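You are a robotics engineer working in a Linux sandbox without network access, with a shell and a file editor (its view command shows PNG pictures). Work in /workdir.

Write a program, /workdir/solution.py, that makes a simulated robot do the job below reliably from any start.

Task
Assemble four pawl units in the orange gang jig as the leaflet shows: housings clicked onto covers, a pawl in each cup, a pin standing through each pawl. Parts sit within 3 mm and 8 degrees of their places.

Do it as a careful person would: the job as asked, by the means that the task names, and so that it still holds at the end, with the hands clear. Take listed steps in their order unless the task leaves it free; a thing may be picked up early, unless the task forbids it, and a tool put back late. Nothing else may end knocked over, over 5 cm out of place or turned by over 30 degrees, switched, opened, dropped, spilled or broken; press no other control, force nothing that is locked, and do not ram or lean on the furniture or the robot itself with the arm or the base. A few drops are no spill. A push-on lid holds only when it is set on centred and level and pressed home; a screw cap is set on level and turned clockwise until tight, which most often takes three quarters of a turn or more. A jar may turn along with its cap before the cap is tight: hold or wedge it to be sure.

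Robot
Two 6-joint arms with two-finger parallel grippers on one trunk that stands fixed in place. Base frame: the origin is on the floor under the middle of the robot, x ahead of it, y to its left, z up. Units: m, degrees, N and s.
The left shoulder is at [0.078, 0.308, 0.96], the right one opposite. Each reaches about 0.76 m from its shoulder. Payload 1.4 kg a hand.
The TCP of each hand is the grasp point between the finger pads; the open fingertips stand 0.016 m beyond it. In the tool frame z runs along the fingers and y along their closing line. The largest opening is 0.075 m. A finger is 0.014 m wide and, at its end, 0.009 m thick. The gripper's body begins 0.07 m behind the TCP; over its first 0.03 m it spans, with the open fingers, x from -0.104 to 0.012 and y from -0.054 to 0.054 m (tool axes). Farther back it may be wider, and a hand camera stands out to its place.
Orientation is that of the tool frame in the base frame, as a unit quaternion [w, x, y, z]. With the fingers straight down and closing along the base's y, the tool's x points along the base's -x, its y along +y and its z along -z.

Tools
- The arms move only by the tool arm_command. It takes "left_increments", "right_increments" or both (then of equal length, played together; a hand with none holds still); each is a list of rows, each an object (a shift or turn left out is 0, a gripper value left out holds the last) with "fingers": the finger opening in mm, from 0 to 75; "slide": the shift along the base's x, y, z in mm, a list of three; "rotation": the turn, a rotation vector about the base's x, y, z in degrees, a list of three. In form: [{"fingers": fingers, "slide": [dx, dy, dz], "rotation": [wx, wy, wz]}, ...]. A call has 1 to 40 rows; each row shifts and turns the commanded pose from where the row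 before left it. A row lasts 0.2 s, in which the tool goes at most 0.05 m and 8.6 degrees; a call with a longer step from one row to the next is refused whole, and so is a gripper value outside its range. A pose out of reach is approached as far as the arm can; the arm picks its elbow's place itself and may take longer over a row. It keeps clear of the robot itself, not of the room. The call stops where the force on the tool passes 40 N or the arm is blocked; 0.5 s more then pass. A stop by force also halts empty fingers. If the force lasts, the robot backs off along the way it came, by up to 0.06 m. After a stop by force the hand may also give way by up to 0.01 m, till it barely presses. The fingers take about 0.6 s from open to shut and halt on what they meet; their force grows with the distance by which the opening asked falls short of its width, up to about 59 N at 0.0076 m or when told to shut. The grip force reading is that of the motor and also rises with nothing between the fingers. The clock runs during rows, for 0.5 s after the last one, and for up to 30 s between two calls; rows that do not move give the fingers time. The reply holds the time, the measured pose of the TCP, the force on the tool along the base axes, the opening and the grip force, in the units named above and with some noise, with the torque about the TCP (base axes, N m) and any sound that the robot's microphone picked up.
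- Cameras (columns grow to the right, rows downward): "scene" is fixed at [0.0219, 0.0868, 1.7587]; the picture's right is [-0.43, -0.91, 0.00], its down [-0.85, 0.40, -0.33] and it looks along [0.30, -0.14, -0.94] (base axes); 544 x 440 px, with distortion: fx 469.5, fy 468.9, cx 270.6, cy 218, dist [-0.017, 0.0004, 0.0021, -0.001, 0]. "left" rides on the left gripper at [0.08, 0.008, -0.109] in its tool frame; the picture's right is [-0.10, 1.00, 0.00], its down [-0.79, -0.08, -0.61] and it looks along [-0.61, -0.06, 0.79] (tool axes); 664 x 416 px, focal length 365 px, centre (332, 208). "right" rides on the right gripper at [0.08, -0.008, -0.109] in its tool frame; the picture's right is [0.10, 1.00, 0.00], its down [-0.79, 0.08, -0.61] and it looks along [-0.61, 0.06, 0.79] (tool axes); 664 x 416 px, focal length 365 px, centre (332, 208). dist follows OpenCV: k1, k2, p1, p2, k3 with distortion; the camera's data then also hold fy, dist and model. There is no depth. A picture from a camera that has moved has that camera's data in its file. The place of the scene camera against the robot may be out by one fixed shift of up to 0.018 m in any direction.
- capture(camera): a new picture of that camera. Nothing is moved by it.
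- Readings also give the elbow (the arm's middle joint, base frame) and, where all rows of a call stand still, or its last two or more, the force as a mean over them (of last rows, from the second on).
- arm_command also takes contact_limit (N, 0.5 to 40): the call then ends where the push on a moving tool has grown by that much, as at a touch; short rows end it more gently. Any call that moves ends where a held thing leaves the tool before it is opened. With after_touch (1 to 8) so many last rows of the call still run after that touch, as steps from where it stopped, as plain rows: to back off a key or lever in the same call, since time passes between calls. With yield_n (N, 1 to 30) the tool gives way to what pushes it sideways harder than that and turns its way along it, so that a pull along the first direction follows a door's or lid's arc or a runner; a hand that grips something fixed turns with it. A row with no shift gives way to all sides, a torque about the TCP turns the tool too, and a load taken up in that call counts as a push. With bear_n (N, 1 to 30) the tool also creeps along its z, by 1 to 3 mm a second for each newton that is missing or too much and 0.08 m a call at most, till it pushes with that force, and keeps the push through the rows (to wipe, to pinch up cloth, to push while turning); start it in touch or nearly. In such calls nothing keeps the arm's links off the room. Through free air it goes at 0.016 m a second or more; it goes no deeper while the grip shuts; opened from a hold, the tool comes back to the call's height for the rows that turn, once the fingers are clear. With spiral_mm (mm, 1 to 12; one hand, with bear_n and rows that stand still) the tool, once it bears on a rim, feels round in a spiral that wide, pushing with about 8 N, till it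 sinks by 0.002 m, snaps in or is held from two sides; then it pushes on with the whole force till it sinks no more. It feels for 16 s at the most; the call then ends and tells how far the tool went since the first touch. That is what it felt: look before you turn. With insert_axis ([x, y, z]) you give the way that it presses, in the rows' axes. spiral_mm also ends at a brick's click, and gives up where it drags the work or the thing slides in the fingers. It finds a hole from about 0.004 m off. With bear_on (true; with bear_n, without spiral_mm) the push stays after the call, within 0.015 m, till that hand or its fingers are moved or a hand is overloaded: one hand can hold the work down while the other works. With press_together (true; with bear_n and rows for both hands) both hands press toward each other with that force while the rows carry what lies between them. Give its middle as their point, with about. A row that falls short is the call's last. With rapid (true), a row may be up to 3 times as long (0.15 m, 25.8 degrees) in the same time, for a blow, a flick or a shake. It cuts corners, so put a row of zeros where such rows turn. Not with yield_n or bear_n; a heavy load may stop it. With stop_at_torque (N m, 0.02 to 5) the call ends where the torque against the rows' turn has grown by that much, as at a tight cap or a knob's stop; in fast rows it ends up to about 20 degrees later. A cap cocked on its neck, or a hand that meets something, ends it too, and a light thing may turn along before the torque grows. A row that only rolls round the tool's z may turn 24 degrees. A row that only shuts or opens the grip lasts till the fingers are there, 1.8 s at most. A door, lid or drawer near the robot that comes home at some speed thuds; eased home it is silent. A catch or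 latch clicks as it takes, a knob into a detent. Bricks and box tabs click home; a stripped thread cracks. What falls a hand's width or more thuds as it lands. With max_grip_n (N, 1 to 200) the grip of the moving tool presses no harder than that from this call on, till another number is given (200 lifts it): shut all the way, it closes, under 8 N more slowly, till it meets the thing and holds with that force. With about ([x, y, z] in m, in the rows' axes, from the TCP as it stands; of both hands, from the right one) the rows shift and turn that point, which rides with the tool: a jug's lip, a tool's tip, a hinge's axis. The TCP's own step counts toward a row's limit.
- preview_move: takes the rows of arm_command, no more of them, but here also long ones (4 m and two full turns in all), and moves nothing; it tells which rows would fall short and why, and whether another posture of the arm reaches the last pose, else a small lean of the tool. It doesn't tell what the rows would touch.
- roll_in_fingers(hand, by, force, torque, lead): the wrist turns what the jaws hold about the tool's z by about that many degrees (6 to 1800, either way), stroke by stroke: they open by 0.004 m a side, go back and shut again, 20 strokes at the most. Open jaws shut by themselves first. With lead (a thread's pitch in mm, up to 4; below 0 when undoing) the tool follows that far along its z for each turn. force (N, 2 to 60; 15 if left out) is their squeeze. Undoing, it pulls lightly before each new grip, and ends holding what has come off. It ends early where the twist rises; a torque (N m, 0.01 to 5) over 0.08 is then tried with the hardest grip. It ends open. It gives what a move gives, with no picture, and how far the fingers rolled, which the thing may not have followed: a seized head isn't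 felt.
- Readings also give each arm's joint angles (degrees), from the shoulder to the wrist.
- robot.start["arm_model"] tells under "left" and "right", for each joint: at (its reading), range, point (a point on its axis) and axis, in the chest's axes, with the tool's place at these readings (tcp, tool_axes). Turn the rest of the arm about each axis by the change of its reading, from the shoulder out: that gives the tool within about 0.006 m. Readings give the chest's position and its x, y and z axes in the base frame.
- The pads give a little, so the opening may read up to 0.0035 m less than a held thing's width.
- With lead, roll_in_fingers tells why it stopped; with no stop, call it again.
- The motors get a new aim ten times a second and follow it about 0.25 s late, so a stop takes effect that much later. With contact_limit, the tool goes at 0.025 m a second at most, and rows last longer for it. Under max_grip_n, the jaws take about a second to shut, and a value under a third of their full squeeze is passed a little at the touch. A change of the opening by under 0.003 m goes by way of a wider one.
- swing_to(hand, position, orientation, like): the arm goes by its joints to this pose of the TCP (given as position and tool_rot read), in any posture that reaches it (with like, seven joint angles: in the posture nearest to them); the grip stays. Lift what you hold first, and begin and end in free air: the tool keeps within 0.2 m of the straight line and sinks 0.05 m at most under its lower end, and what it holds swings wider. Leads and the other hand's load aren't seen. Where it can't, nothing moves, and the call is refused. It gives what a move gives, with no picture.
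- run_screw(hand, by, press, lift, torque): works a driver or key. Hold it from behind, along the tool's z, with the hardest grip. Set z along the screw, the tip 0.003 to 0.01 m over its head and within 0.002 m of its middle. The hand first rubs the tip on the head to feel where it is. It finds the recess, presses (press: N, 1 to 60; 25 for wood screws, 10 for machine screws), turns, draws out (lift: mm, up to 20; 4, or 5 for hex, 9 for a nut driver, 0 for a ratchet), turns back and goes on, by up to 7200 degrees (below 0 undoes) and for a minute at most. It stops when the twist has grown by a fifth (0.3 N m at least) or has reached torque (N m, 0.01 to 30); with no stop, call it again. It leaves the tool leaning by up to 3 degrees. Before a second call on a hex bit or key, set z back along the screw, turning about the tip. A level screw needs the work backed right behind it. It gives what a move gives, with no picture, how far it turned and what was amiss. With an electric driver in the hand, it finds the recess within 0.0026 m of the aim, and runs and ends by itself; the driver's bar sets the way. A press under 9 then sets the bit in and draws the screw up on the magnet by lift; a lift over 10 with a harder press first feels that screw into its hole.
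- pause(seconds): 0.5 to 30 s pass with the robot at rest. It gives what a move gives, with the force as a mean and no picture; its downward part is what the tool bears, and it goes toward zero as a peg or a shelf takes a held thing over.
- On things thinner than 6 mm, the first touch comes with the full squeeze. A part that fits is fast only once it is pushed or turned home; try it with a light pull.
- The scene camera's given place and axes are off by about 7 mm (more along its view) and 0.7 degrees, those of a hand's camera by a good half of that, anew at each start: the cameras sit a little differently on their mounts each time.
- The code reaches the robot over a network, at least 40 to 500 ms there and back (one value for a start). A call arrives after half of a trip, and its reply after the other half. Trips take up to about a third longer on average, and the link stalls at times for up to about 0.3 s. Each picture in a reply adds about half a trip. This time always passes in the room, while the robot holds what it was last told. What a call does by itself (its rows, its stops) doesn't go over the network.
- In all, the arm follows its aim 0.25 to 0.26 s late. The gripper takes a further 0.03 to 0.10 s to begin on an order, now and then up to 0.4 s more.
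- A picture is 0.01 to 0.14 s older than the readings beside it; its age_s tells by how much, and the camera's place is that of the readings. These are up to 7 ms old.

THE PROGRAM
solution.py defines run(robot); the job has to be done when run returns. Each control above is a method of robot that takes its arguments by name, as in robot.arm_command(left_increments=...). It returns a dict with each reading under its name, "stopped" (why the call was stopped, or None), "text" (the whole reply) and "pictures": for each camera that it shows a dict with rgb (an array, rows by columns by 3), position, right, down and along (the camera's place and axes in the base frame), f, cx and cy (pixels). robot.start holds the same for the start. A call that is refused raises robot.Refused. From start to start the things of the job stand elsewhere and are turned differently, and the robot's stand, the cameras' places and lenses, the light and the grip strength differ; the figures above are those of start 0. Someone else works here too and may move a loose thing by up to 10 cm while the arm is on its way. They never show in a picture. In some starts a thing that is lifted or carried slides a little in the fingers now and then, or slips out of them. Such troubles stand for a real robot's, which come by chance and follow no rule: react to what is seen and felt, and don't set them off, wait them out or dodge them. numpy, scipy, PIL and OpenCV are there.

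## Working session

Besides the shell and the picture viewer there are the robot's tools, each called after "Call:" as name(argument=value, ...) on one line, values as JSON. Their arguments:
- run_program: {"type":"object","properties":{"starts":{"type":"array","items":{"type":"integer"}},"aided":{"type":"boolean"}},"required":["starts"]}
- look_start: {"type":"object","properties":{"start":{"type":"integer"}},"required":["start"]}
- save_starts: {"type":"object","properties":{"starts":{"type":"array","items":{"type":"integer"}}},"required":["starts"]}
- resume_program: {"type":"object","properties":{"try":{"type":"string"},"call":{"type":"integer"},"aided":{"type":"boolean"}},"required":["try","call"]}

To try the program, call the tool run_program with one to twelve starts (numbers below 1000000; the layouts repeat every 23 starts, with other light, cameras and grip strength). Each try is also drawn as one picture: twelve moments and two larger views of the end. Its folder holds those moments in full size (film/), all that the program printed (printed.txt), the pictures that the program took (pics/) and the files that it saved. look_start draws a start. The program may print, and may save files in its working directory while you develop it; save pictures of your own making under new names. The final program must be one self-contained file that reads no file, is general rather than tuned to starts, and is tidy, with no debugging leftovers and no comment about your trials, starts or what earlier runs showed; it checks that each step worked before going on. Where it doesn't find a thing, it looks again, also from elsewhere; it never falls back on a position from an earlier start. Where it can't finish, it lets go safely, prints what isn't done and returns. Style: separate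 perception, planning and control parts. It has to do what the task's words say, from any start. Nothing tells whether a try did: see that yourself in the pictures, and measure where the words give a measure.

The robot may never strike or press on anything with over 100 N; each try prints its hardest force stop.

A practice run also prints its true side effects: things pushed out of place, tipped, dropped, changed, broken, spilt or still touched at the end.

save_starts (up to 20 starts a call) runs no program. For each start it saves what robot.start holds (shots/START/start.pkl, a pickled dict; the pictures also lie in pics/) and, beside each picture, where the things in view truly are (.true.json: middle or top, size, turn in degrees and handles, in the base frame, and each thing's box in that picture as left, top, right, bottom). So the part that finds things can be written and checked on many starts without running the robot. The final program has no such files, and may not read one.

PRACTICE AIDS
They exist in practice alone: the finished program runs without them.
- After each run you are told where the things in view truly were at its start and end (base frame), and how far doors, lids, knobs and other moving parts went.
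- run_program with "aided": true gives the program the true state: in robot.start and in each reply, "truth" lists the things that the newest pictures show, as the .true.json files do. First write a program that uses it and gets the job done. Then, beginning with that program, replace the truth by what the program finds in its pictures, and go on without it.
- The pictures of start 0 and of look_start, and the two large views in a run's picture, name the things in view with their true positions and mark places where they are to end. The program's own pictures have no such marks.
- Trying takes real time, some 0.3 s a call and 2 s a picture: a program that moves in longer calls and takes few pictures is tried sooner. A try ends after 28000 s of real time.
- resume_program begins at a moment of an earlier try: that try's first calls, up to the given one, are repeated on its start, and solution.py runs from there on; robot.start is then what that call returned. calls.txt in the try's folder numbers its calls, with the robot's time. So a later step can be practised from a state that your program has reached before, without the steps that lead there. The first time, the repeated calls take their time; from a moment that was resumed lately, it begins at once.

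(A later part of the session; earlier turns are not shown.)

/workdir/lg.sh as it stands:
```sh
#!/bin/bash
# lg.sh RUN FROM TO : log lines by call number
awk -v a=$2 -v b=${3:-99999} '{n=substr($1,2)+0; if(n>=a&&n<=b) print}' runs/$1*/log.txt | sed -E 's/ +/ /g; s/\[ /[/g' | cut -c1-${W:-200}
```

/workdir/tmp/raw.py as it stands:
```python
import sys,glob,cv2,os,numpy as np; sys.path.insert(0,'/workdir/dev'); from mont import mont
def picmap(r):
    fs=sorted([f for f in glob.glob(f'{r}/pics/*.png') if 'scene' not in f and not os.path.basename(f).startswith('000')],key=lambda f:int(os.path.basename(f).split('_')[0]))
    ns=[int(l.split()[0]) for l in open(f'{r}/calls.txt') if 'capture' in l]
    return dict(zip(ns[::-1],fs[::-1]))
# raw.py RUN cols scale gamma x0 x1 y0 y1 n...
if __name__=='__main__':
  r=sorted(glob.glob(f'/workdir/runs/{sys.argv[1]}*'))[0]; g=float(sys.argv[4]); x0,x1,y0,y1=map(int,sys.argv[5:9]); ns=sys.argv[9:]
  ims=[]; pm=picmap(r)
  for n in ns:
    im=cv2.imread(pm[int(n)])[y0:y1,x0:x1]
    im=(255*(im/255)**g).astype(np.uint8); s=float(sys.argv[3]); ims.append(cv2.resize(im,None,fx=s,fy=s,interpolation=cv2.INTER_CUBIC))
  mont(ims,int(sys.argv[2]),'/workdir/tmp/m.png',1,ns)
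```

```bash
cd /workdir && python3 tmp/raw.py 036_start96 6 3 0.7 290 370 75 195 632 634 $(W=30 ./lg.sh 036_start96 635 830 | grep look | sed 's/\[//' | awk '{print $1}' | head -16 | tr '\n' ' '); W=200 ./lg.sh 036_start96 630 705
```

```text
[630 1067s] look right 0.3s shift [0.51 0.05] han0.73/736 jig0.99/135 rac0.87/502 pin0.76/62 pin0.54/60
[631 1069s] fingers 0 3.5 jitter [-1.3 -0.4 -2.7]
[632 1069s] look right 0.3s shift [1.34 0.07] pin0.36/14 jig0.98/130 rac0.89/453 pin0.82/10
[632 1069s] GRIPPED w 3.5 [-0. -0. 2.1 0. -0. -0.1]
[633 1072s] move r [544.2 -50.5 73.9] by 32.0 err [-0.87 -0.29 -3.75] rot [-0.18 0.46 0.03] F [0.4, -0.1, -1.5] w 3.5
[634 1072s] look right 0.7s shift [0.79 0.07] pin0.46/14 jig0.99/82 rac0.87/507 pin0.85/18
[634 1072s] PICKED pin w 3.5 inhand [-3.4 -0. 2.8 -0.2 21.9 -0.2]
[635 1075s] move r [507.8 -69.1 150. ] by 88.7 err [0.75 0.71 -3.55] rot [-0.08 0.02 0.11] F [3.9, 2.1, 0.6] w 3.5
[637 1088s] move r [417.6 78.3 115.6] by 175.4 err [-0.39 0.37 -0.29] rot [0.04 0.08 -0.1 ] F [-1.4, -2.4, 0.2] w 3.5
[638 1088s] look right 1.0s shift [1.8 0.86] jig0.80/1229 hou0.80/1111 hou0.78/876 hou0.85/267 paw0.95/9 paw0.91/88
[639 1091s] move r [417.6 78.4 94.7] by 18.7 err [-0.57 0.55 -0.46] rot [-0.18 0.11 -0.03] F [-0.2, 1.3, 0.6] w 3.5
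[640 1091s] look right 1.0s shift [1.86 0.27] jig0.80/1286 hou0.81/1238 hou0.78/1010 hou0.91/255 paw0.95/10 paw0.91/98
[657 1107s] creep True n 17 from [-0.5 -0.4 8.7] to [-1.4 -1.2 0.6]
[658 1107s] look right 0.7s shift [2.42 0.58] jig0.79/1253 hou0.82/1303 hou0.77/1087 hou0.90/210 paw0.94/22 paw0.89/103
[658 1107s] DOWN [3.1 0.2 -1.6] yaw -0.1 tilt 1.1 inhand [-12.5 -0.1 31.4] w 3.5
[660 1110s] creep True n 2 from [-1.3 -1.3 -1.2] to [0.3 0.9 1.2]
[661 1110s] look right 0.8s shift [0.55 0.25] jig0.79/1268 hou0.83/1305 hou0.77/1081 hou0.94/225 paw0.92/105
[663 1113s] creep True n 2 from [0.9 1.8 1.5] to [-0.2 -0. 1.2]
[664 1113s] look right 1.0s shift [0.44 0.12] jig0.80/1253 hou0.82/1299 hou0.78/1068 hou0.95/222 paw0.99/10 paw0.91/99
[665 1116s] creep True n 1 from [-0.5 -0.5 0.9] to [-0.1 0.2 1.7]
[666 1116s] look right 0.9s shift [0.13 0.02] jig0.79/1261 hou0.82/1282 hou0.76/1075 hou0.93/228 paw0.90/107
[680 1129s] creep False n 14 from [-0.1 0.2 11.6] to [-0.5 0. 6.6]
[681 1129s] look right 0.7s shift [1.12 0.31] jig0.80/1237 hou0.83/1333 hou0.77/1121 hou0.94/198 paw0.90/103
[681 1129s] DOWN [0.6 -0.2 5.9] yaw -1.2 tilt 1.1 inhand [-12.5 -0.1 31.4] w 3.5
[683 1132s] creep True n 2 from [0. 0. -4.] to [0.1 0.2 -0. ]
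[684 1132s] look right 0.7s shift [0.29 0.08] jig0.81/1259 hou0.82/1313 hou0.76/1080 hou0.95/213 paw0.92/106
[701 1147s] creep False n 17 from [0. 0.4 9.6] to [-0.1 1.7 7.8]
[702 1147s] look right 0.8s shift [1.7 0.37] jig0.80/1252 hou0.83/1331 hou0.77/1122 hou0.95/204 paw0.92/107
[702 1147s] DOWN [-0.6 -0.2 6.2] yaw -1.7 tilt 1.5 inhand [-12.5 -0.1 31.4] w 3.5
```

View /workdir/tmp/m.png

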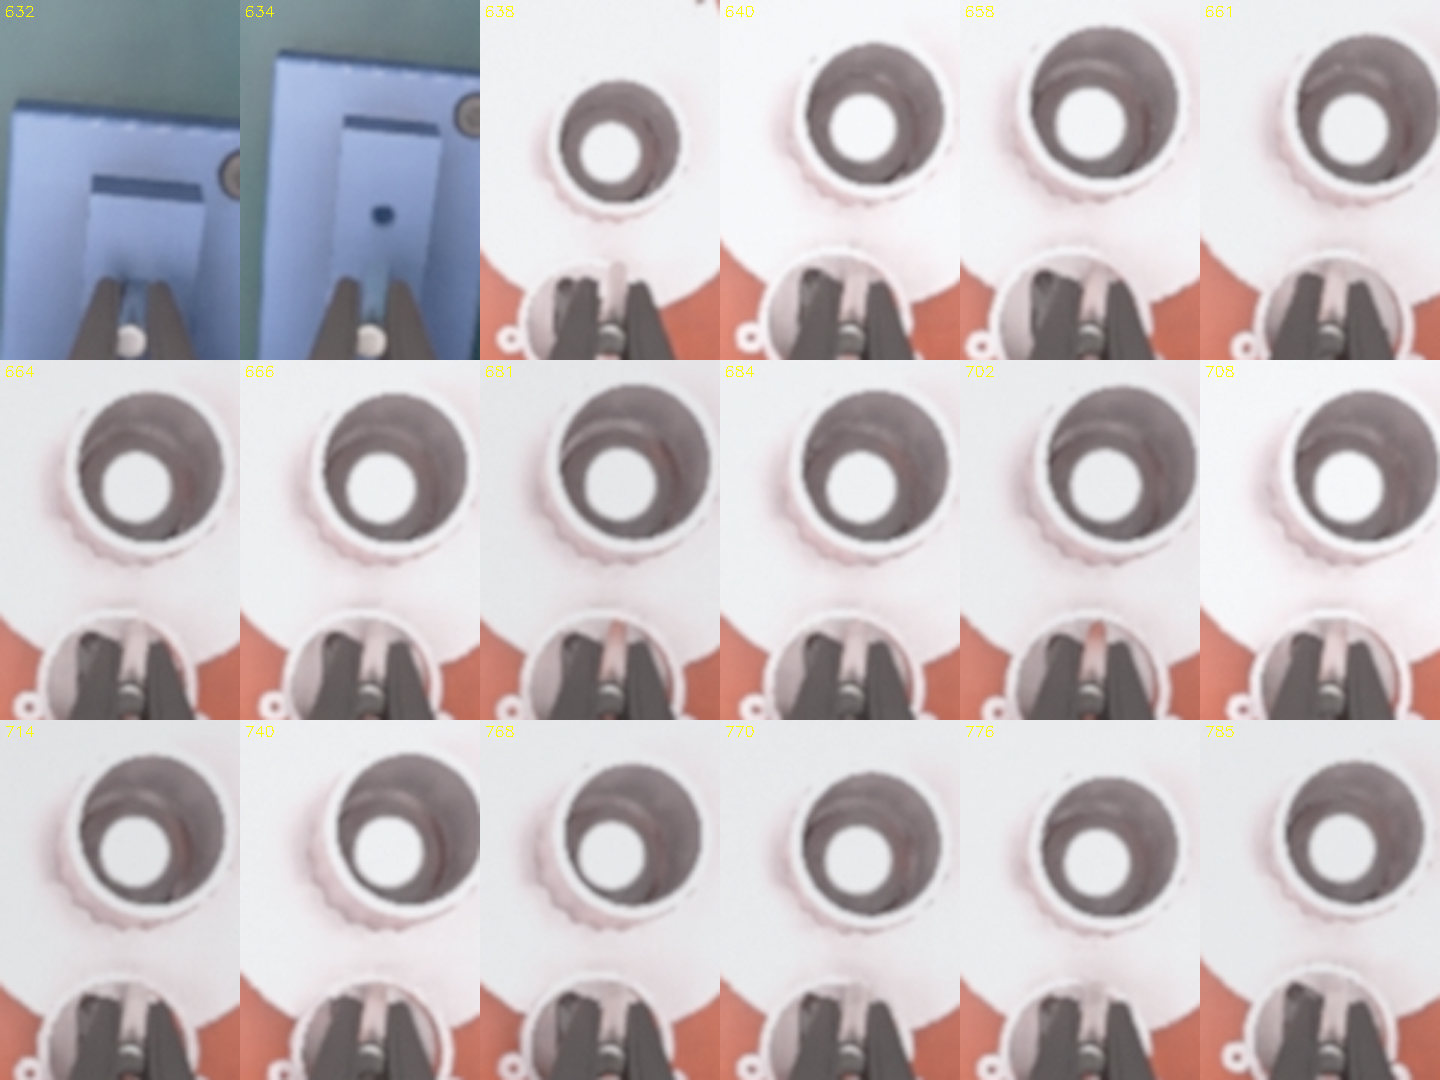

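```bash
cd /workdir && looks(){ W=30 ./lg.sh $1 $2 $3 | grep look | sed 's/\[//' | awk '{print $1}' | tr '\n' ' '; }; python3 tmp/raw.py 036_start94 6 3 0.7 290 370 65 185 $(looks 036_start94 1175 1300); W=170 ./lg.sh 036_start94 1176 1262 | sed -E 's/(jig|hou|rac|str)[0-9.]+\/[0-9]+ ?//g'
```

```text
[1176 1894s] fingers 0 3.5 jitter [0.3 0.2 0. ]
[1177 1894s] look right 0.2s shift [1.04 0.15] pin0.89/19 
[1177 1894s] GRIPPED w 3.5 [0.5 0. -0.5 -0.2 0.2 0.1]
[1178 1897s] move r [488.9 -175.6 75.8] by 32.0 err [0.97 0.37 -1. ] rot [0.06 -0.03 -0.09] F [1.8, -0.1, -0.7] w 3.5
[1179 1897s] look right 0.5s shift [1. 0.04] pin0.83/58 
[1179 1897s] PICKED pin w 3.5 inhand [0.6 -0. -0.6 -0.4 -0.2 -0.4]
[1180 1900s] move r [489.4 -175.4 115. ] by 39.2 err [-0.32 0.01 -0.74] rot [0. 0.12 -0.04] F [-3.2, -0.6, -1.5] w 3.5
[1181 1902s] move r [357. -55.8 119.9] by 178.2 err [1.54 -0.03 -0.64] rot [0.11 0.04 -0.01] F [2.6, 1.0, -0.4] w 3.5
[1182 1902s] look right 0.7s shift [0.63 0.13] paw0.95/93 paw0.80/98
[1183 1906s] move r [357. -55.7 98.8] by 20.9 err [1.51 0.7 2.67] rot [0.51 -0.42 -0.04] F [-0.3, 0.2, 1.1] w 3.5
[1184 1906s] look right 1.3s shift [0.62 0.05] pin0.51/33 paw0.93/104 paw0.78/86
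[1185 1911s] move r [355.7 -52.4 97.8] by 5.9 err [0.51 1.11 3.12] rot [0.46 -0.49 0.24] F [-1.4, -0.6, 1.2] w 3.5
[1186 1911s] look right 1.5s shift [0.66 0.21] pin0.62/31 paw0.96/85 paw0.76/74
[1195 1922s] creep True n 9 from [-2.5 7.7 5.7] to [-0. 0.9 1.4]
[1196 1922s] look right 0.8s shift [0.35 0.07] pin0.81/32 paw0.95/86 paw0.61/75
[1197 1924s] creep True n 1 from [-1.2 3.9 -0.1] to [-1.3 0.9 -0.2]
[1198 1924s] look right 1.3s shift [0.45 0.06] pin0.42/22 paw0.96/89 paw0.87/80
[1204 1932s] creep True n 6 from [-2.6 3.8 2.6] to [0. 0.3 0.7]
[1205 1932s] look right 1.2s shift [0.86 0.05] pin0.74/33 paw0.97/87 paw0.92/82
[1215 1944s] creep True n 10 from [-2.2 6.9 -1.4] to [0.3 0.5 0.7]
[1216 1944s] look right 0.7s shift [0.66 0.11] pin0.61/14 paw0.95/63 paw0.91/108
[1218 1948s] creep True n 2 from [0.5 0.7 1.2] to [0. 0.5 1.2]
[1219 1948s] look right 0.6s shift [0.15 0.04] pin0.69/16 paw0.94/60 paw0.86/107
[1242 1972s] creep False n 23 from [-0.3 0.6 14. ] to [-0. 0.4 1.4]
[1243 1972s] look right 1.1s shift [0.63 0.18] pin0.78/38 paw0.96/80 paw0.90/86
[1243 1972s] DOWN [-0.4 2.2 3.3] yaw 2.3 tilt 40.8 inhand [20.5 -0.8 28. ] w 3.8
[1252 1983s] creep True n 9 from [0. 0. -6.1] to [0.4 0.5 -0.4]
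[1253 1983s] look right 1.4s shift [0.22 0.04] pin0.65/33 paw0.97/75 paw0.93/87
[1253 1983s] TROUBLE no clear way was found
[1255 1989s] move r [361.2 -66.8 132.1] by 40.0 err [0.04 -0.2 -0.92] rot [-0.12 0.07 -0.01] F [-0.1, 0.0, -1.2] w 3.8
[1256 1989s] look right 0.9s shift [0.1 0.03] pin0.37/102 paw0.88/106
[1257 1999s] move r [314. -266.2 90.1] by 208.9 err [0.17 -0.97 -0.06] rot [-0.14 0.09 -0.2 ] F [1.4, 0.4, -0.6] w 3.8
[1258 2001s] move r [313.9 -266.3 69.9] by 20.2 err [-0.63 0.26 0.08] rot [0.02 -0.16 0. ] F [0.1, -1.0, 0.6] w 3.8
[1259 2001s] look right 1.1s shift [0.57 0.1 ] pin0.04/111 
[1260 2004s] move r [313.9 -266.3 48.8] by 21.6 err [-0.03 0.87 0.01] rot [-0.02 0.13 0.06] F [-0.9, -0.3, 0.2] w 3.8
[1261 2004s] look right 0.9s shift [0.34 0.06] pin0.06/106 
```

View /workdir/tmp/m.png

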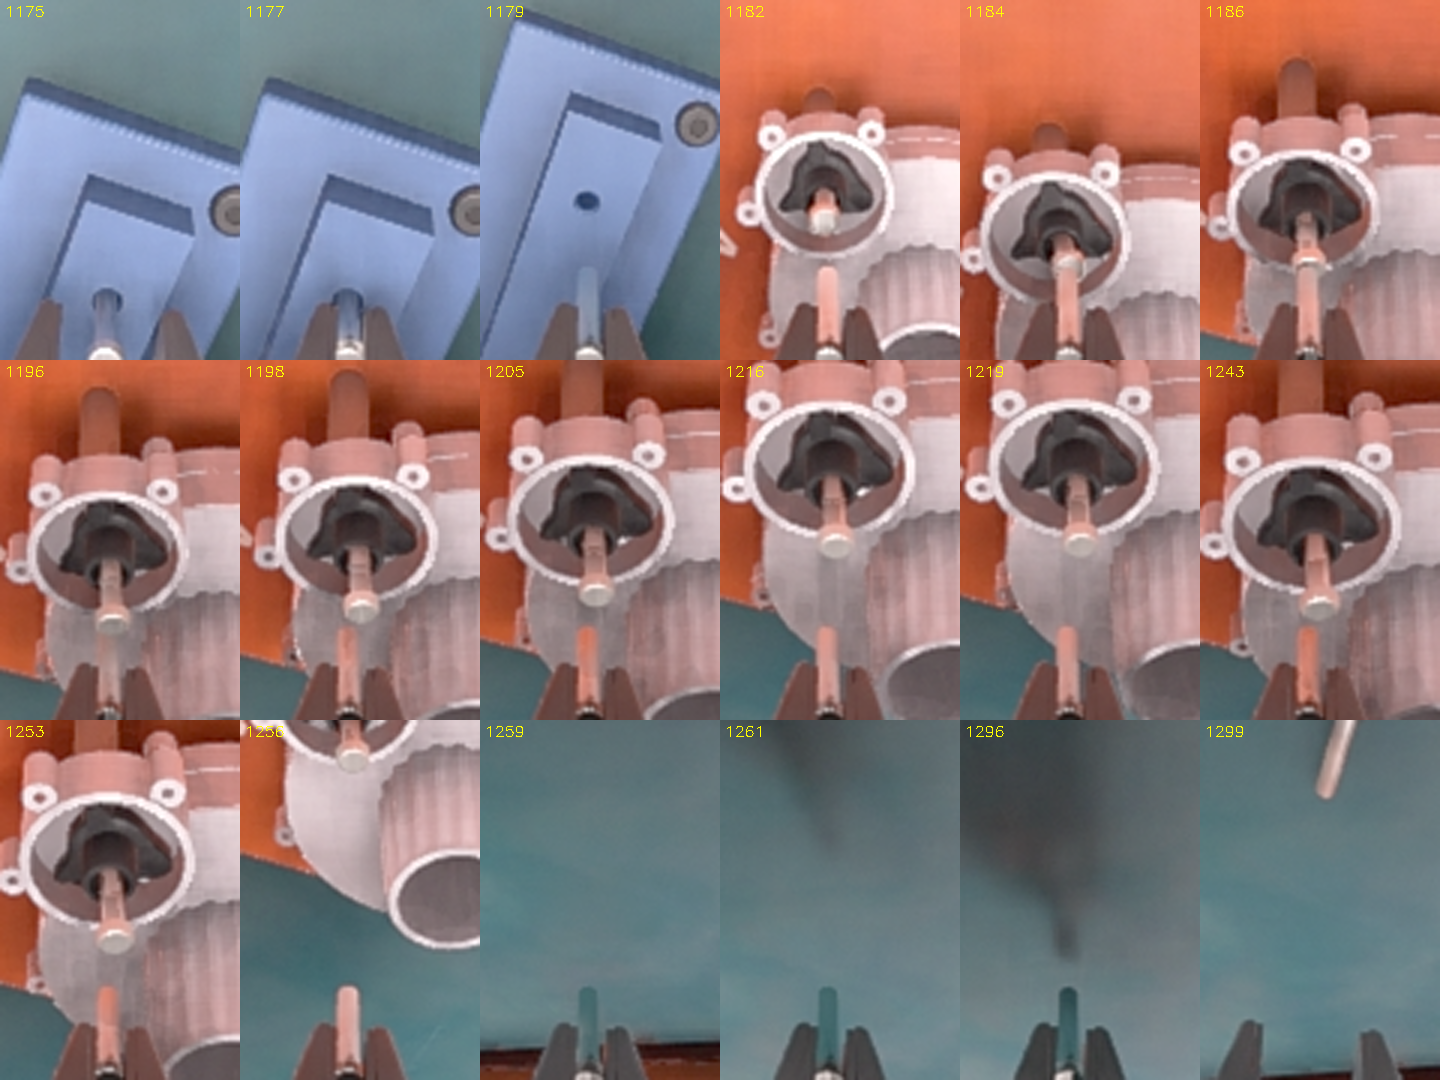

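```bash
cd /workdir && looks(){ W=30 ./lg.sh $1 $2 $3 | grep look | sed 's/\[//' | awk '{print $1}' | tr '\n' ' '; }; python3 tmp/raw.py 036_start110 9 2.2 0.7 295 365 70 180 $(looks 036_start110 1202 1725); W=170 ./lg.sh 036_start110 1203 1345 | sed -E 's/(jig|hou|rac|str)[0-9.]+\/[0-9]+ ?//g'
```

```text
[1203 1821s] fingers 0 3.1 jitter [-0.2 -0.1 0.2]
[1204 1821s] look right 0.2s shift [0.54 0.17] pin0.57/40 
[1204 1821s] GRIPPED w 3.1 [0.2 -0. -0.5 -0.2 0.2 -0.2]
[1205 1824s] move r [532. -150.3 73.6] by 32.0 err [-0.6 -0.57 -1.16] rot [-0.18 0.17 -0.03] F [-0.6, -0.2, -0.6] w 3.1
[1206 1824s] look right 0.6s shift [0.45 0.08] pin0.89/80 
[1206 1824s] PICKED pin w 3.1 inhand [0.3 -0.1 -0.5 -0.2 -0.2 0. ]
[1207 1826s] move r [531.3 -150.7 115. ] by 42.3 err [-0.79 -0.63 -1.39] rot [-0.04 -0.1 -0.03] F [-1.1, 0.8, -0.5] w 3.1
[1208 1831s] move r [392.1 185.7 117.6] by 364.4 err [1.22 -0.15 0.58] rot [0.17 -0.18 -0.22] F [-2.1, -3.2, -0.1] w 3.1
[1209 1831s] look right 1.1s shift [1.65 0.22] pin0.51/84 paw0.81/84
[1210 1835s] move r [391.4 185. 95.6] by 21.6 err [0.16 -0.86 0.2 ] rot [-0.2 0.11 -0.02] F [4.7, 6.0, -0.3] w 3.1
[1211 1835s] look right 0.7s shift [1.37 0.22] pin0.50/73 paw0.82/51 pin0.55/22
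[1212 1837s] move r [390.8 184.4 94.3] by 0.3 err [0.12 -0.62 0.16] rot [-0.32 -0.06 0.05] F [2.6, 2.2, -0.3] w 3.1
[1213 1837s] look right 0.9s shift [0.89 0.1 ] pin0.48/74 paw0.90/51 paw0.73/15
[1229 1851s] creep True n 16 from [-4.4 -6.1 2. ] to [0.4 -0.4 0.5]
[1230 1851s] look right 0.7s shift [0.81 0.1 ] pin0.41/78 paw0.87/57
[1240 1861s] creep False n 10 from [0.5 -0.3 8.2] to [1.2 2.3 5.5]
[1241 1861s] look right 1.2s shift [0.62 0.19] pin0.43/77 paw0.81/58
[1241 1861s] DOWN [2.1 -1.7 5.9] yaw -0.1 tilt 0.6 inhand [13.9 0.2 30.9] w 3.5
[1248 1868s] creep True n 7 from [0. 0. -3.2] to [0.2 0.2 -0.6]
[1249 1868s] look right 0.8s shift [0.86 0.11] pin0.40/83 paw0.87/62
[1250 1871s] move r [389.3 183.1 94.2] by 11.7 err [0.69 0.48 -0.44] rot [0.16 -0.14 -0.05] F [1.1, 0.6, 0.0] w 3.5
[1251 1871s] look right 1.1s shift [0.72 0.12] pin0.48/81 paw0.85/51 paw0.69/20
[1257 1877s] creep True n 6 from [-5.2 -7.2 1.8] to [-0.1 -0.2 0.5]
[1258 1877s] look right 0.8s shift [0.37 0.08] pin0.45/85 paw0.85/60
[1271 1889s] creep False n 13 from [-0. -0.4 8.5] to [0.5 0.7 5.5]
[1272 1889s] look right 1.3s shift [0.85 0.12] pin0.42/79 paw0.77/58
[1272 1889s] DOWN [0.8 -0.4 5. ] yaw -0.4 tilt 2.0 inhand [13.8 0.2 30.9] w 3.5
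[1277 1895s] creep True n 5 from [0. 0. -4.1] to [-0. 0.3 -0.9]
[1278 1895s] look right 1.2s shift [0.6 0.07] pin0.44/83 paw0.86/62
[1279 1898s] move r [389.6 183.5 94.1] by 9.6 err [-0.08 0.76 -0.21] rot [0.15 -0.01 -0.03] F [-0.4, 0.0, -0.2] w 3.5
[1280 1898s] look right 1.1s shift [0.24 0.09] pin0.45/81 paw0.77/54 pin0.67/25 paw0.71/13
[1296 1912s] creep True n 16 from [-5.4 -5.8 2.6] to [0.4 -0.3 -0.9]
[1297 1912s] look right 1.2s shift [0.86 0.12] pin0.40/81 paw0.84/57
[1301 1917s] creep True n 4 from [0.4 -0.4 -1.7] to [0.4 -0.3 -1. ]
[1302 1917s] look right 1.3s shift [0.18 0.04] pin0.45/90 paw0.86/59
[1322 1936s] creep True n 20 from [0.4 -0.5 7.3] to [0.1 -0.3 0.3]
[1323 1936s] look right 1.4s shift [0.87 0.14] pin0.45/63 paw0.83/55
[1323 1936s] DOWN [-0.6 -0.1 -0.2] yaw -0.7 tilt 2.0 inhand [13.9 0. 30.8] w 3.5
[1332 1945s] creep False n 9 from [0.3 0. 10.1] to [0.2 0.9 7.6]
[1333 1945s] look right 1.1s shift [0.52 0.18] pin0.49/47 paw0.78/52
[1333 1945s] DOWN [0.7 -0.3 7.7] yaw -0.7 tilt 2.0 inhand [13.9 -0.1 30.8] w 3.5
```

View /workdir/tmp/m.png

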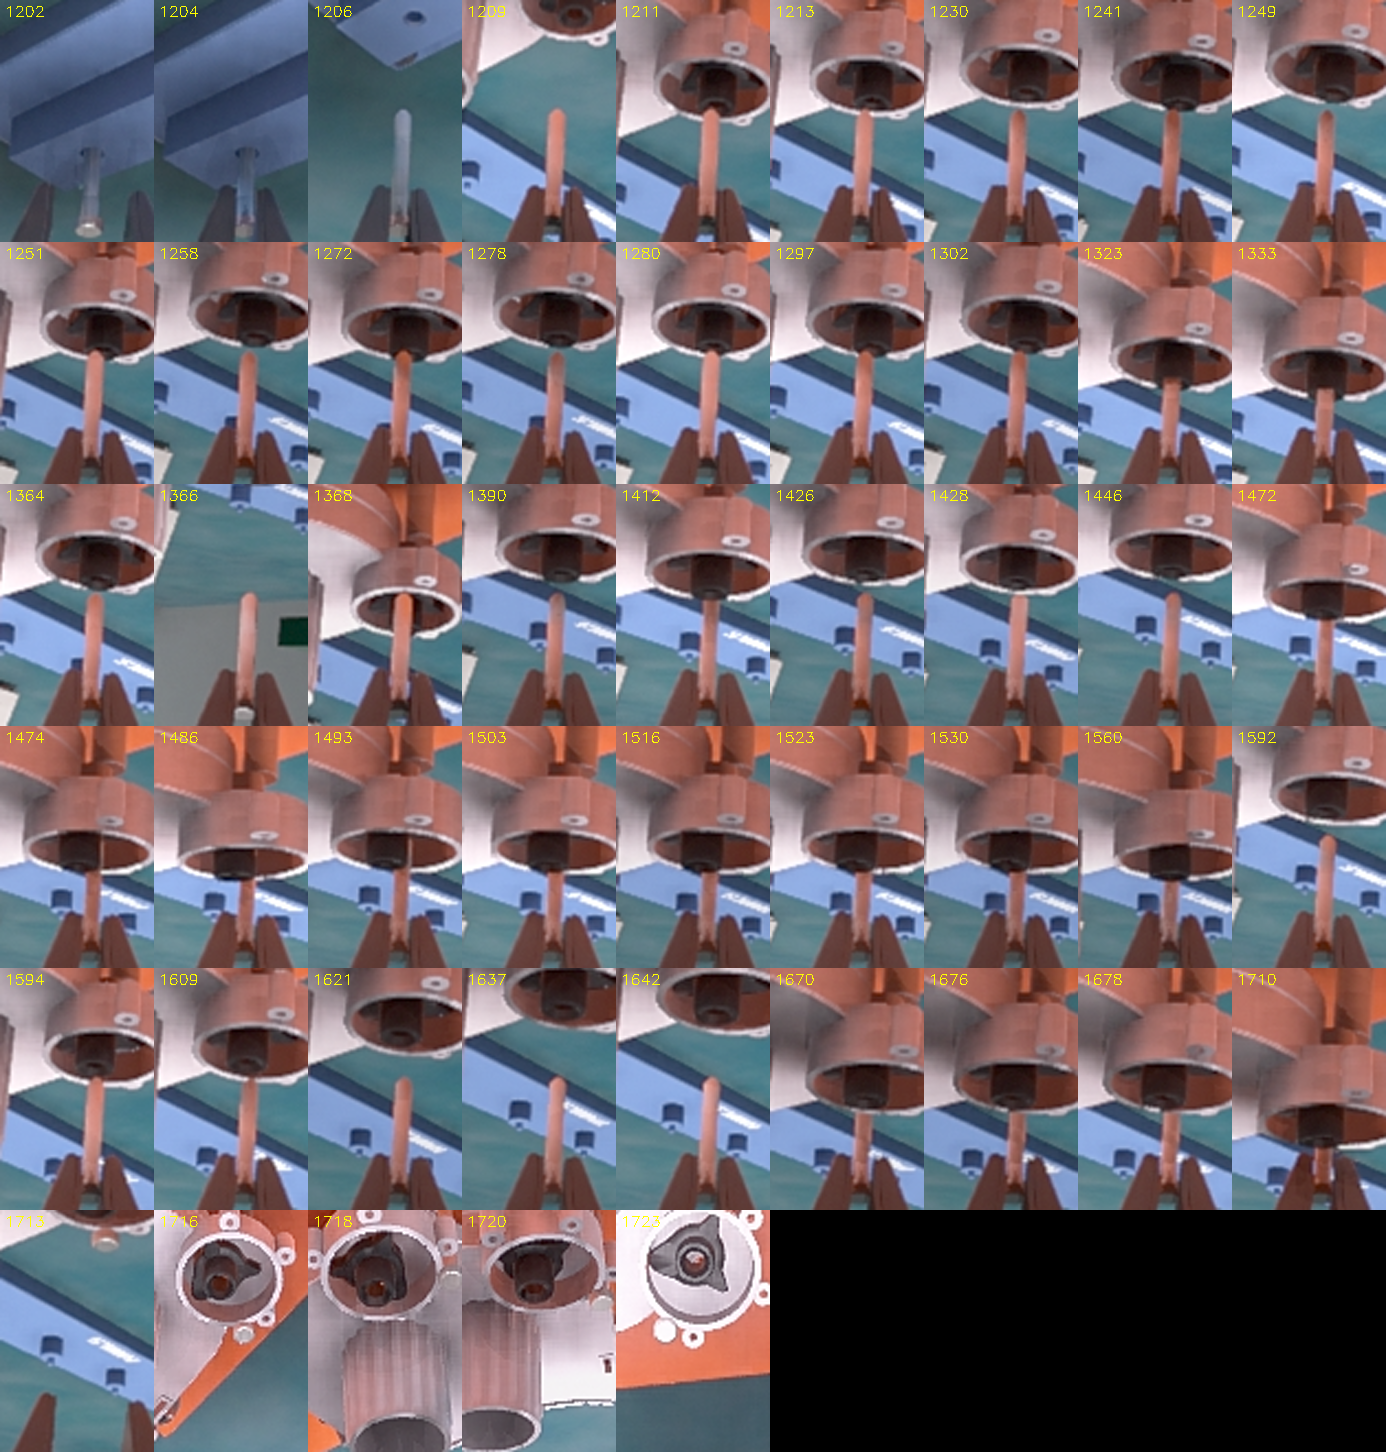

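```bash
cd /workdir && W=175 ./lg.sh 036_start112 0 | grep -v "look\|move \|creep\|fingers\|adopt\|TEXT" | uniq | awk '{k=$3$4$5$6; if(k==p&&/TROUBLE/)next; p=k; print}' | sed -n '1,200p' | grep -v "PICKED\|GRIPPED\|PRESSED"
```

```text
[29 85s] SURVEYED
[29 85s] housing [345. 394.7 17.2] z0 0.04 yaw 78.3 tilt 0.1 
[29 85s] housing [364.5 155.7 17.1] z0 -0.1 yaw 91.7 tilt 0.0 
[29 85s] jig [436.2 10.3 25.4] z0 0.06 yaw -1.6 tilt 0.0 
[29 85s] rack [584.9 -213.8 8.2] z0 -0.22 yaw -1.5 tilt 0.1 
[29 85s] cover [463.3 -230. 15. ] z0 0.08 yaw -90.6 tilt 0.1 
[29 85s] cover [358.7 -244.9 15. ] z0 0.09 yaw 64.7 tilt 0.0 
[29 85s] cover [436.9 -120.8 15.2] z0 0.19 yaw 81.2 tilt 0.4 
[29 85s] housing [473.5 311.4 17.2] z0 -0.01 yaw -0.7 tilt 0.0 
[29 85s] strip [597.3 226. 9.9] z0 -0.08 yaw -1.5 tilt 0.1 
[29 85s] housing [769.8 260.4 17.2] z0 -0.01 yaw -167.1 tilt 0.0 
[29 85s] cover [487.3 -384.4 15. ] z0 0.01 yaw 78.3 tilt 0.0 
[29 85s] leaflet [756. -94.9 133.5] z0 0.0 yaw 6.0 tilt 0.0 
[29 85s] pin [583.2 -279.8 20.2] z0 7.74 yaw -1.5 tilt 0.1 
[29 85s] pin [584.3 -235.8 20.3] z0 7.77 yaw -1.5 tilt 0.1 
[29 85s] pin [585.5 -191.8 20.3] z0 7.79 yaw -1.5 tilt 0.1 
[29 85s] pin [586.7 -147.8 20.3] z0 7.81 yaw -1.5 tilt 0.1 
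[29 85s] GRIP cover [435.7 -128.3 0.2] yaw 81.2 tilt 0.4 right True w 58 tip [1.6 0. 11.2] roll 0 goal [385.6 61.7 17.5] yaw -1.6 tilt 0.0 lean 16 16
[53 127s] DOWN [-0.7 -0.5 0.9] yaw -0.2 tilt 0.2 inhand [4.5 0. 27.9] w 57.2
[56 133s] EXAMINED cover [-0.5 -0.5 1.1] yaw -0.1 tilt 0.1 [0.88 604.47] at [487. -41.]
[56 133s] GRIP cover [463.4 -222. 0.1] yaw -90.8 tilt 0.0 right True w 58 tip [1.6 0. 11.2] roll 0 goal [385.7 62. 17.3] yaw -1.5 tilt 0.0 lean 16 16
[80 177s] DOWN [-0.5 0.1 1.2] yaw 0.2 tilt 0.2 inhand [4.5 -0.2 26. ] w 57.3
[83 182s] EXAMINED cover [-0.5 0.1 1.3] yaw 0.3 tilt 0.2 [0.89 611.55] at [383. -38.]
[83 182s] GRIP cover [355.9 -251.5 0. ] yaw 64.7 tilt 0.1 right True w 58 tip [1.6 0. 11.2] roll 0 goal [385.8 62.2 17.3] yaw -1.5 tilt 0.1 lean 16 16
[105 220s] DOWN [-0.5 -0.3 1.3] yaw -0.0 tilt 0.4 inhand [4.3 -0.1 28.1] w 57.3
[108 226s] EXAMINED cover [-0.5 -0. 1.4] yaw 0.2 tilt 0.1 [0.88 610.74] at [386. 62.]
[108 226s] GRIP cover [486.1 -391.4 0. ] yaw 78.3 tilt 0.1 right False w 58 tip [0.5 0. 11. ] roll 0 goal [470.3 -261.8 0. ] yaw -90.0 tilt 0.0 lean 0 0
[128 267s] DOWN [-0.9 0.1 0.7] yaw 0.1 tilt 0.1 inhand [1. -0. 29.8] w 57.3
[131 272s] GRIP cover [470.4 -260.9 0.9] yaw -89.9 tilt 0.2 right True w 58 tip [2.1 0. 11.3] roll 0 goal [489.8 59.2 17.4] yaw -1.5 tilt 0.1 lean 24 24
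[149 305s] DOWN [-0.9 0.5 1.1] yaw 0.2 tilt 0.2 inhand [6.7 0.2 26.7] w 57.4
[152 311s] EXAMINED cover [-0.4 0.4 1.1] yaw 0.3 tilt 0.2 [0.9 587.19] at [490. 60.]
[152 311s] GRIP housing [364.9 154.3 -0.1] yaw 91.9 tilt 0.0 left True w 22 tip [0. 0. 21.5] roll 0 goal [386.2 62.8 36.7] yaw -1.4 tilt 0.1 lean 0 0
[172 354s] DOWN [0.1 -0.4 1. ] yaw 0.3 tilt 0.1 inhand [0.4 -0. 40.4] w 21.4
[178 365s] EXAMINED housing [-0. -0.1 0. ] yaw 0.4 tilt 0.2 [0.89 1176.21] at [386. 62.]
[178 365s] GRIP housing [471.4 312.4 -0. ] yaw -0.7 tilt 0.0 left True w 22 tip [0. 0. 21.5] roll 0 goal [383.8 -37.5 36.6] yaw -1.5 tilt 0.0 lean 0 0
[198 402s] DOWN [-0.4 -0.6 1.2] yaw 0.1 tilt 0.2 inhand [-1.1 0.1 39.3] w 21.2
[204 413s] EXAMINED housing [-0.1 -0.3 0.4] yaw 0.7 tilt 0.1 [0.89 1101.02] at [384. -37.]
[204 413s] GRIP housing [344.2 393.2 0.1] yaw 78.3 tilt 0.1 left True w 22 tip [0. 0. 21.5] roll 0 goal [490.1 59.9 36.7] yaw -1.4 tilt 0.0 lean 0 0
[224 450s] DOWN [-0.1 -0.2 0.9] yaw 0.1 tilt 0.2 inhand [-0.3 -0. 39.5] w 21.5
[230 461s] EXAMINED housing [0.2 0. -0. ] yaw 0.3 tilt 0.2 [0.93 1095.12] at [490. 60.]
[230 461s] TROUBLE no housing can be picked up
[238 497s] SEARCHED pawl [591. 186. 10.] ['[598. 248.7 15.8] yaw -51.6 tilt 0.4', '[596.9 204.8 15.7] yaw -11.6 tilt 0.2', '[608.4 157.1 14.3] yaw 36.2 tilt 110.3']
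[246 535s] SEARCHED pawl [593. 266. 10.] ['[606.3 287.6 11.6] yaw -96.6 tilt 42.0']
[246 535s] GRIP pawl [596.9 204.8 15.7] yaw -11.6 tilt 0.3 left True w 8 tip [-0.1 0. 6.7] roll 0 goal [465.4 77.2 48.7] yaw -1.3 tilt 0.2 lean 16 16
[297 620s] DOWN [0. -0. -0.4] yaw 0.3 tilt 0.3 inhand [3.5 -0.1 24.5] w 6.4
[305 643s] EXAMINED pawl [-0. 0.1 -0.4] yaw 0.6 tilt 0.8 [0.94 296.07] at [465. 77.]
[305 643s] GRIP pawl [597.9 249. 15.8] yaw -51.6 tilt 0.4 left True w 8 tip [-0.1 -0.1 6.7] roll 0 goal [361.1 79.8 48.8] yaw -1.3 tilt 0.1 lean 16 16
[355 719s] DOWN [0.7 0.4 -0.6] yaw -49.0 tilt 2.2 inhand [2.3 -0.6 25.3] w 6.5
[368 753s] EXAMINED pawl [-0.2 0.5 -0.7] yaw -0.5 tilt 0.9 [0.84 486.33] at [358. -21.]
[368 753s] GRIP pawl [606.1 287.8 11.7] yaw -95.8 tilt 41.7 left False w 8 tip [1. 3.6 8.8] roll 0 goal [348.3 293.6 2.4] yaw 0.0 tilt 24.0 lean 18 33
[387 813s] TROUBLE a pose is out of reach
[389 817s] SHOVE [608.3 157.4 14.2] yaw 36.2 tilt 110.4 left [0. 9. 17.3] lean 28 [-13.6 19.77 0. ]
[400 848s] LOSE pawl [612.79 156.97 11.67]
[413 878s] SEARCHED pawl [613. 157. 12.] ['[601.4 168.2 14.3] yaw 89.9 tilt 110.9']
[413 878s] SHOVE [601.4 168.2 14.3] yaw 89.9 tilt 110.9 left [7. -0. 17.3] lean 28 [-9.32 22.12 0. ]
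[424 914s] LOSE pawl [604.6 171.38 11.93]
[433 934s] LOSE pawl [607.38 284.66 15.62]
[442 957s] SEARCHED pawl [605. 171. 12.] ['[601.3 168.2 14.3] yaw 90.0 tilt 111.2', '[609.2 287.1 14. ] yaw -106.1 tilt 107.9']
[442 957s] SHOVE [601.3 168.2 14.3] yaw 90.0 tilt 111.2 left [7. -0. 17.3] lean 28 [-19.06 14.58 0. ]
[459 999s] LOSE pawl [604.51 171.41 11.93]
[469 1023s] SEARCHED pawl [605. 171. 12.] ['[592. 179. 14.3] yaw 95.3 tilt 110.5']
[469 1023s] GRIP pawl [592. 179. 14.3] yaw 95.3 tilt 110.5 left False w 3 tip [-5.2 4. 1.6] roll 34 goal [352.2 230.8 4.6] yaw 150.0 tilt 52.0 lean 18 40
[491 1065s] LOSE pawl [594.96 182.41 12.01]
[491 1065s] TROUBLE a pawl is not where it was
[500 1086s] SEARCHED pawl [595. 182. 12.] ['[598.9 181.2 14.2] yaw 94.3 tilt 108.3']
[500 1086s] GRIP pawl [598.9 181.2 14.2] yaw 94.3 tilt 108.3 left False w 3 tip [-5.2 4. 1.6] roll 34 goal [353.7 231.7 4.9] yaw 180.0 tilt 52.0 lean 16 38
[537 1153s] DOWN [1.9 -0. 1. ] yaw -0.2 tilt 0.1 inhand [2.8 -1.5 22.9] w 2.6
[540 1161s] LOSE pawl [349.02 235.87 7.78]
[547 1178s] SEARCHED pawl [349. 236. 8.] ['[351. 229.4 0.1] yaw 169.5 tilt 0.6']
[547 1178s] GRIP pawl [351. 229.4 0.1] yaw 169.5 tilt 0.6 left True w 8 tip [0. 0. 5.7] roll 0 goal [361.1 80. 48. ] yaw -1.2 tilt 0.1 lean 1 0
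[586 1246s] DOWN [-0.1 -0.3 -0.3] yaw 0.0 tilt 0.5 inhand [0.5 0.1 23.2] w 6.3
[595 1275s] EXAMINED pawl [0. -0. -0.7] yaw -0.0 tilt 0.7 [0.95 318.89] at [361. 80.]
[595 1275s] GRIP pin [587.7 -146.6 7.4] yaw -1.4 tilt 0.4 right True w 5 tip [0.4 -0.4 19.5] roll 0 goal [358.4 -20.3 40.9] yaw 13.9 tilt 0.1 lean 8 8
[673 1399s] DOWN [-0.2 -0.8 -0.6] yaw 0.7 tilt 1.9 inhand [-4.7 1.8 39.3] w 3.6
[694 1423s] DOWN [0.2 0.1 -0.3] yaw 0.6 tilt 2.7 inhand [-4.7 1.8 39.3] w 3.6
[702 1445s] EXAMINED pin [0.5 -0.2 -0.2] yaw 0.5 tilt 1.8 [0.79 62.8 ] at [359. -19.]
[702 1445s] EXAMINED pawl [0.7 0. -0.6] yaw -6.9 tilt 0.6 [0.85 270.94] at [359. -19.]
[702 1445s] TWIST 2
[702 1445s] GRIP pawl [360. -19.3 45.9] yaw -7.8 tilt 0.7 right True w 8 tip [0. 0. 6.8] roll 0 goal [360. -19.3 46.9] yaw -0.9 tilt 0.7 lean 1 1
[724 1508s] EXAMINED pin [0.4 0.5 -0.4] yaw -0.4 tilt 1.0 [0.76 57.55] at [359. -19.]
[724 1508s] EXAMINED pawl [0. -0.1 -0.5] yaw -25.4 tilt 0.5 [0.89 292.95] at [360. -18.]
[724 1508s] TWIST 2
[724 1508s] GRIP pawl [359.9 -18.5 46. ] yaw -27.5 tilt 0.5 right True w 8 tip [0. 0. 6.8] roll 0 goal [359.9 -18.5 47. ] yaw -2.1 tilt 0.5 lean 1 1
[747 1570s] EXAMINED pin [-0.2 0.4 -0.2] yaw -0.1 tilt 1.0 [0.86 48.72] at [360. -18.]
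[747 1570s] EXAMINED pawl [0.1 0.2 -0.6] yaw 18.1 tilt 0.4 [0.93 296.02] at [359. -18.]
[747 1570s] TWIST 2
[747 1570s] GRIP pawl [359.4 -18. 45.8] yaw 15.9 tilt 0.3 right True w 8 tip [0. 0. 6.8] roll 0 goal [359.4 -18. 46.8] yaw -2.2 tilt 0.3 lean 0 0
[771 1635s] EXAMINED pin [0.6 0.4 0.3] yaw 0.1 tilt 1.4 [0.74 64.84] at [359. -18.]
[771 1635s] EXAMINED pawl [0.3 -0.2 -0.6] yaw -12.3 tilt 0.1 [0.9 292.08] at [360. -17.]
[771 1635s] GRIP pin [587.3 -189.4 7.4] yaw -1.3 tilt 0.6 right True w 5 tip [0.3 -0.5 19.5] roll 0 goal [361.4 80.9 40.8] yaw 43.8 tilt 0.0 lean 8 8
[810 1703s] DOWN [0.2 -0.6 0.4] yaw -0.1 tilt 0.6 inhand [-2.6 -0.2 38.6] w 3.9
[838 1734s] DOWN [1.3 0.2 -0. ] yaw -0.1 tilt 0.7 inhand [-2.6 -0.2 38.6] w 3.9
[846 1756s] EXAMINED pin [0.1 -0.3 -0.3] yaw -0.0 tilt 0.9 [0.8 52.33] at [361. 82.]
[846 1756s] EXAMINED pawl [0.1 0. -0.5] yaw -0.6 tilt 0.2 [0.94 263.78] at [362. 82.]
[846 1756s] GRIP pin [586.6 -233.5 7.1] yaw -1.3 tilt 0.6 right True w 5 tip [0.5 1.8 19.9] roll 0 goal [465.5 78.5 40.6] yaw -16.1 tilt 0.1 lean 24 24
[852 1775s] LOSE pin [586.39 -233.43 19.58]
[852 1775s] TROUBLE a pin is not where it was
[859 1791s] SEARCHED pin [586. -233. 20.] ['[586.2 -233.4 7.3] yaw -1.3 tilt 0.4']
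[859 1791s] GRIP pin [586.2 -233.4 7.3] yaw -1.3 tilt 0.4 right True w 5 tip [0.9 -1.6 19.9] roll 0 goal [465.5 78.5 40.6] yaw 118.9 tilt 0.1 lean 24 24
[914 1868s] DOWN [-0.2 -0.1 -0.2] yaw -0.1 tilt 1.4 inhand [16. -0.9 32.6] w 3.8
[945 1902s] DOWN [1.3 -0.5 6.2] yaw -0.1 tilt 1.4 inhand [16. -0.9 32.6] w 3.8
[974 1935s] DOWN [1.9 -1.2 6.1] yaw 0.1 tilt 1.4 inhand [16. -0.9 32.6] w 3.8
[1036 2006s] DOWN [-0. 0.5 -0.1] yaw -0.5 tilt 1.4 inhand [16.6 -0.8 32.2] w 3.8
[1073 2047s] DOWN [2.4 -0.8 2.4] yaw -0.7 tilt 1.9 inhand [16.6 -0.8 32.2] w 3.8
[1087 2088s] EXAMINED pin NONE
[1087 2088s] EXAMINED pawl [-1.1 -0.6 -0.7] yaw -5.3 tilt 0.8 [0.77 400.59] at [466. 79.]
[1087 2088s] TROUBLE a pin does not sit well
[1089 2101s] TWIST 1
[1089 2101s] GRIP pawl [464.8 78.8 45.6] yaw -7.6 tilt 0.7 left True w 8 tip [0. 0. 6.8] roll 0 goal [464.8 78.8 46.6] yaw -2.3 tilt 0.7 lean 1 1
[1142 2184s] SEARCHED pin [467. 79. 40.] []
[1142 2184s] GRIP pin [584.9 -277.4 7. ] yaw -1.4 tilt 0.3 right True w 5 tip [0.9 -1.6 19.9] roll 0 goal [465.9 79.3 40.6] yaw 117.7 tilt 0.0 lean 24 24
[1199 2268s] DOWN [-0.4 0.7 -0.6] yaw -0.3 tilt 1.2 inhand [13. 1.2 35.1] w 3.8
[1280 2361s] DOWN [0.7 0.8 3. ] yaw 1.1 tilt 1.3 inhand [13.2 1.1 35. ] w 3.8
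[1289 2386s] EXAMINED pin [0.3 0.1 0.4] yaw 0.4 tilt 1.7 [0.89 65.04] at [467. 80.]
[1289 2386s] EXAMINED pawl [0.3 0.5 -0.6] yaw -4.3 tilt 0.3 [0.82 228.45] at [466. 80.]
[1297 2413s] EXAMINED pin [0.4 0.5 -0.1] yaw -0.1 tilt 2.1 [0.91 53.69] at [466. 80.]
[1297 2413s] EXAMINED pawl [0.3 0.5 -0.5] yaw -4.9 tilt 0.7 [0.92 293.09] at [466. 80.]
[1304 2436s] EXAMINED pin [-0.2 0.2 -0.6] yaw -0.9 tilt 0.6 [0.88 78.21] at [360. -17.]
[1304 2436s] EXAMINED pawl [0.2 -0.1 -0.4] yaw -12.3 tilt 0.6 [0.85 288.87] at [360. -17.]
[1313 2466s] EXAMINED pin [0.1 0.2 -0.1] yaw 0.0 tilt 0.6 [0.84 64.12] at [361. 82.]
[1313 2466s] EXAMINED pawl [0. 0. -0.6] yaw -0.9 tilt 0.6 [0.91 292.9 ] at [361. 82.]
[1313 2466s] TROUBLE no housing can be picked up
[1314 2499s] jig [436.7 12.3 25.6] z0 0.24 yaw -1.4 tilt 0.1 
[1314 2499s] rack [586.4 -211.5 7.7] z0 -0.67 yaw -1.3 tilt 0.2 
[1314 2499s] strip [596.9 228.5 9.8] z0 -0.22 yaw -1.3 tilt 0.1 
[1314 2499s] housing [769.4 263.7 16.6] z0 -0.59 yaw -167.0 tilt 0.2 
[1314 2499s] leaflet [756. -94.9 133.5] z0 0.0 yaw 6.0 tilt 0.0 
[1314 2499s] cover [495.2 -39.6 33. ] z0 18.01 yaw -1.5 tilt 0.1 
[1314 2499s] cover [392.9 -36.1 34.7] z0 19.6 yaw -2.9 tilt 2.1 
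[1314 2499s] cover [394.3 62.3 34.4] z0 19.65 yaw -1.1 tilt 3.3 
[1314 2499s] cover [497.7 61.1 33.1] z0 17.98 yaw -1.0 tilt 3.4 
[1314 2499s] housing [388.1 63.3 54.4] z0 37.22 yaw -2.7 tilt 0.2 
[1314 2499s] housing [386.3 -36.4 54.3] z0 37.11 yaw -4.3 tilt 0.1 
[1314 2499s] housing [492.6 61.2 54. ] z0 36.87 yaw -4.4 tilt 0.1 
[1314 2499s] pawl [611.7 284.8 12.2] z0 14.08 yaw -124.0 tilt 107.8 
[1314 2499s] pin [466.9 81. 52.8] z0 40.35 yaw -3.0 tilt 2.3 
[1314 2499s] pawl [468.3 80.5 50.5] z0 45.7 yaw -7.7 tilt 0.7 
[1314 2499s] pin [359.8 -17.3 52.8] z0 40.27 yaw -3.6 tilt 0.7 
[1314 2499s] pawl [361.9 -18. 50.7] z0 46.01 yaw -15.1 tilt 0.5 
[1314 2499s] pin [361.2 81.6 53.5] z0 41.0 yaw -2.0 tilt 0.6 
[1314 2499s] pawl [363. 81.5 50.8] z0 46.05 yaw -2.9 tilt 0.4 
```

```bash
cd /workdir && for r in runs/036_start*; do echo $r $(ls -l --time-style=+%H:%M:%S $r/ov/0001.jpg $r/state.pkl $r/film.png| awk '{print $6}') $(ls $r/pics/*.png | wc -l) $(grep -c look $r/log.txt) $(grep look $r/log.txt | awk '{s+=$5} END{print s}'); done; head -c 600 runs/036_start112/calls.txt; du -sh runs; df -h . | tail -1; ls runs | tr '\n' ' '
```

```text
runs/036_start110 00:00:00 18:47:58 20:10:05 695 692 303.9
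runs/036_start112 00:00:00 18:47:54 19:45:15 320 317 170.6
runs/036_start94 00:00:00 18:47:53 20:12:11 681 678 305
runs/036_start96 00:00:00 18:47:52 20:02:58 640 637 236.7
1 0.7 s capture
2 9.2 s capture
3 18.1 s arm_command
4 20.0 s arm_command
5 20.4 s capture
6 27.7 s arm_command
7 28.1 s capture
8 33.6 s arm_command
9 34.0 s capture
10 40.5 s arm_command
11 40.9 s capture
12 45.3 s arm_command
13 45.7 s capture
14 51.7 s arm_command
15 52.1 s capture
16 59.2 s arm_command
17 60.9 s arm_command
18 61.2 s capture
19 67.8 s arm_command
20 68.1 s capture
21 72.0 s arm_command
22 72.4 s capture
23 75.0 s arm_command
24 78.1 s arm_command
25 78.5 s capture
26 81.0 s arm_command
27 81.3 s capture
28 85.1 s arm_command
29 85.5 s capture
30 91.6 s arm_command
31 93.38.6G	runs
/dev/vda        252G   11G   71G  13% /
002_start1 004_start0 005_start0 006_start11 007_start0 007_start11 007_start5 008_start23 008_start24 008_start25 008_start26 008_start27 008_start28 008_start29 008_start30 008_start31 008_start32 008_start33 008_start34 009_start0 010_start0 011_start0 012_start0 012_start5 013_start12 014_start12 015_start12 016_start12 017_start12 018_start12 019_start12 020_start12 021_start12 022_start12 023_start12 024_start12 025_start12 026_start35 026_start46 026_start47 026_start51 027_start10 027_start18 027_start20 027_start46 028_start48 028_start50 028_start56 028_start64 028_start66 028_start70 029_start48 030_start48 030_start70 031_start70 032_start70 033_start48 033_start70 034_start70 036_start110 036_start112 036_start94 036_start96 
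```

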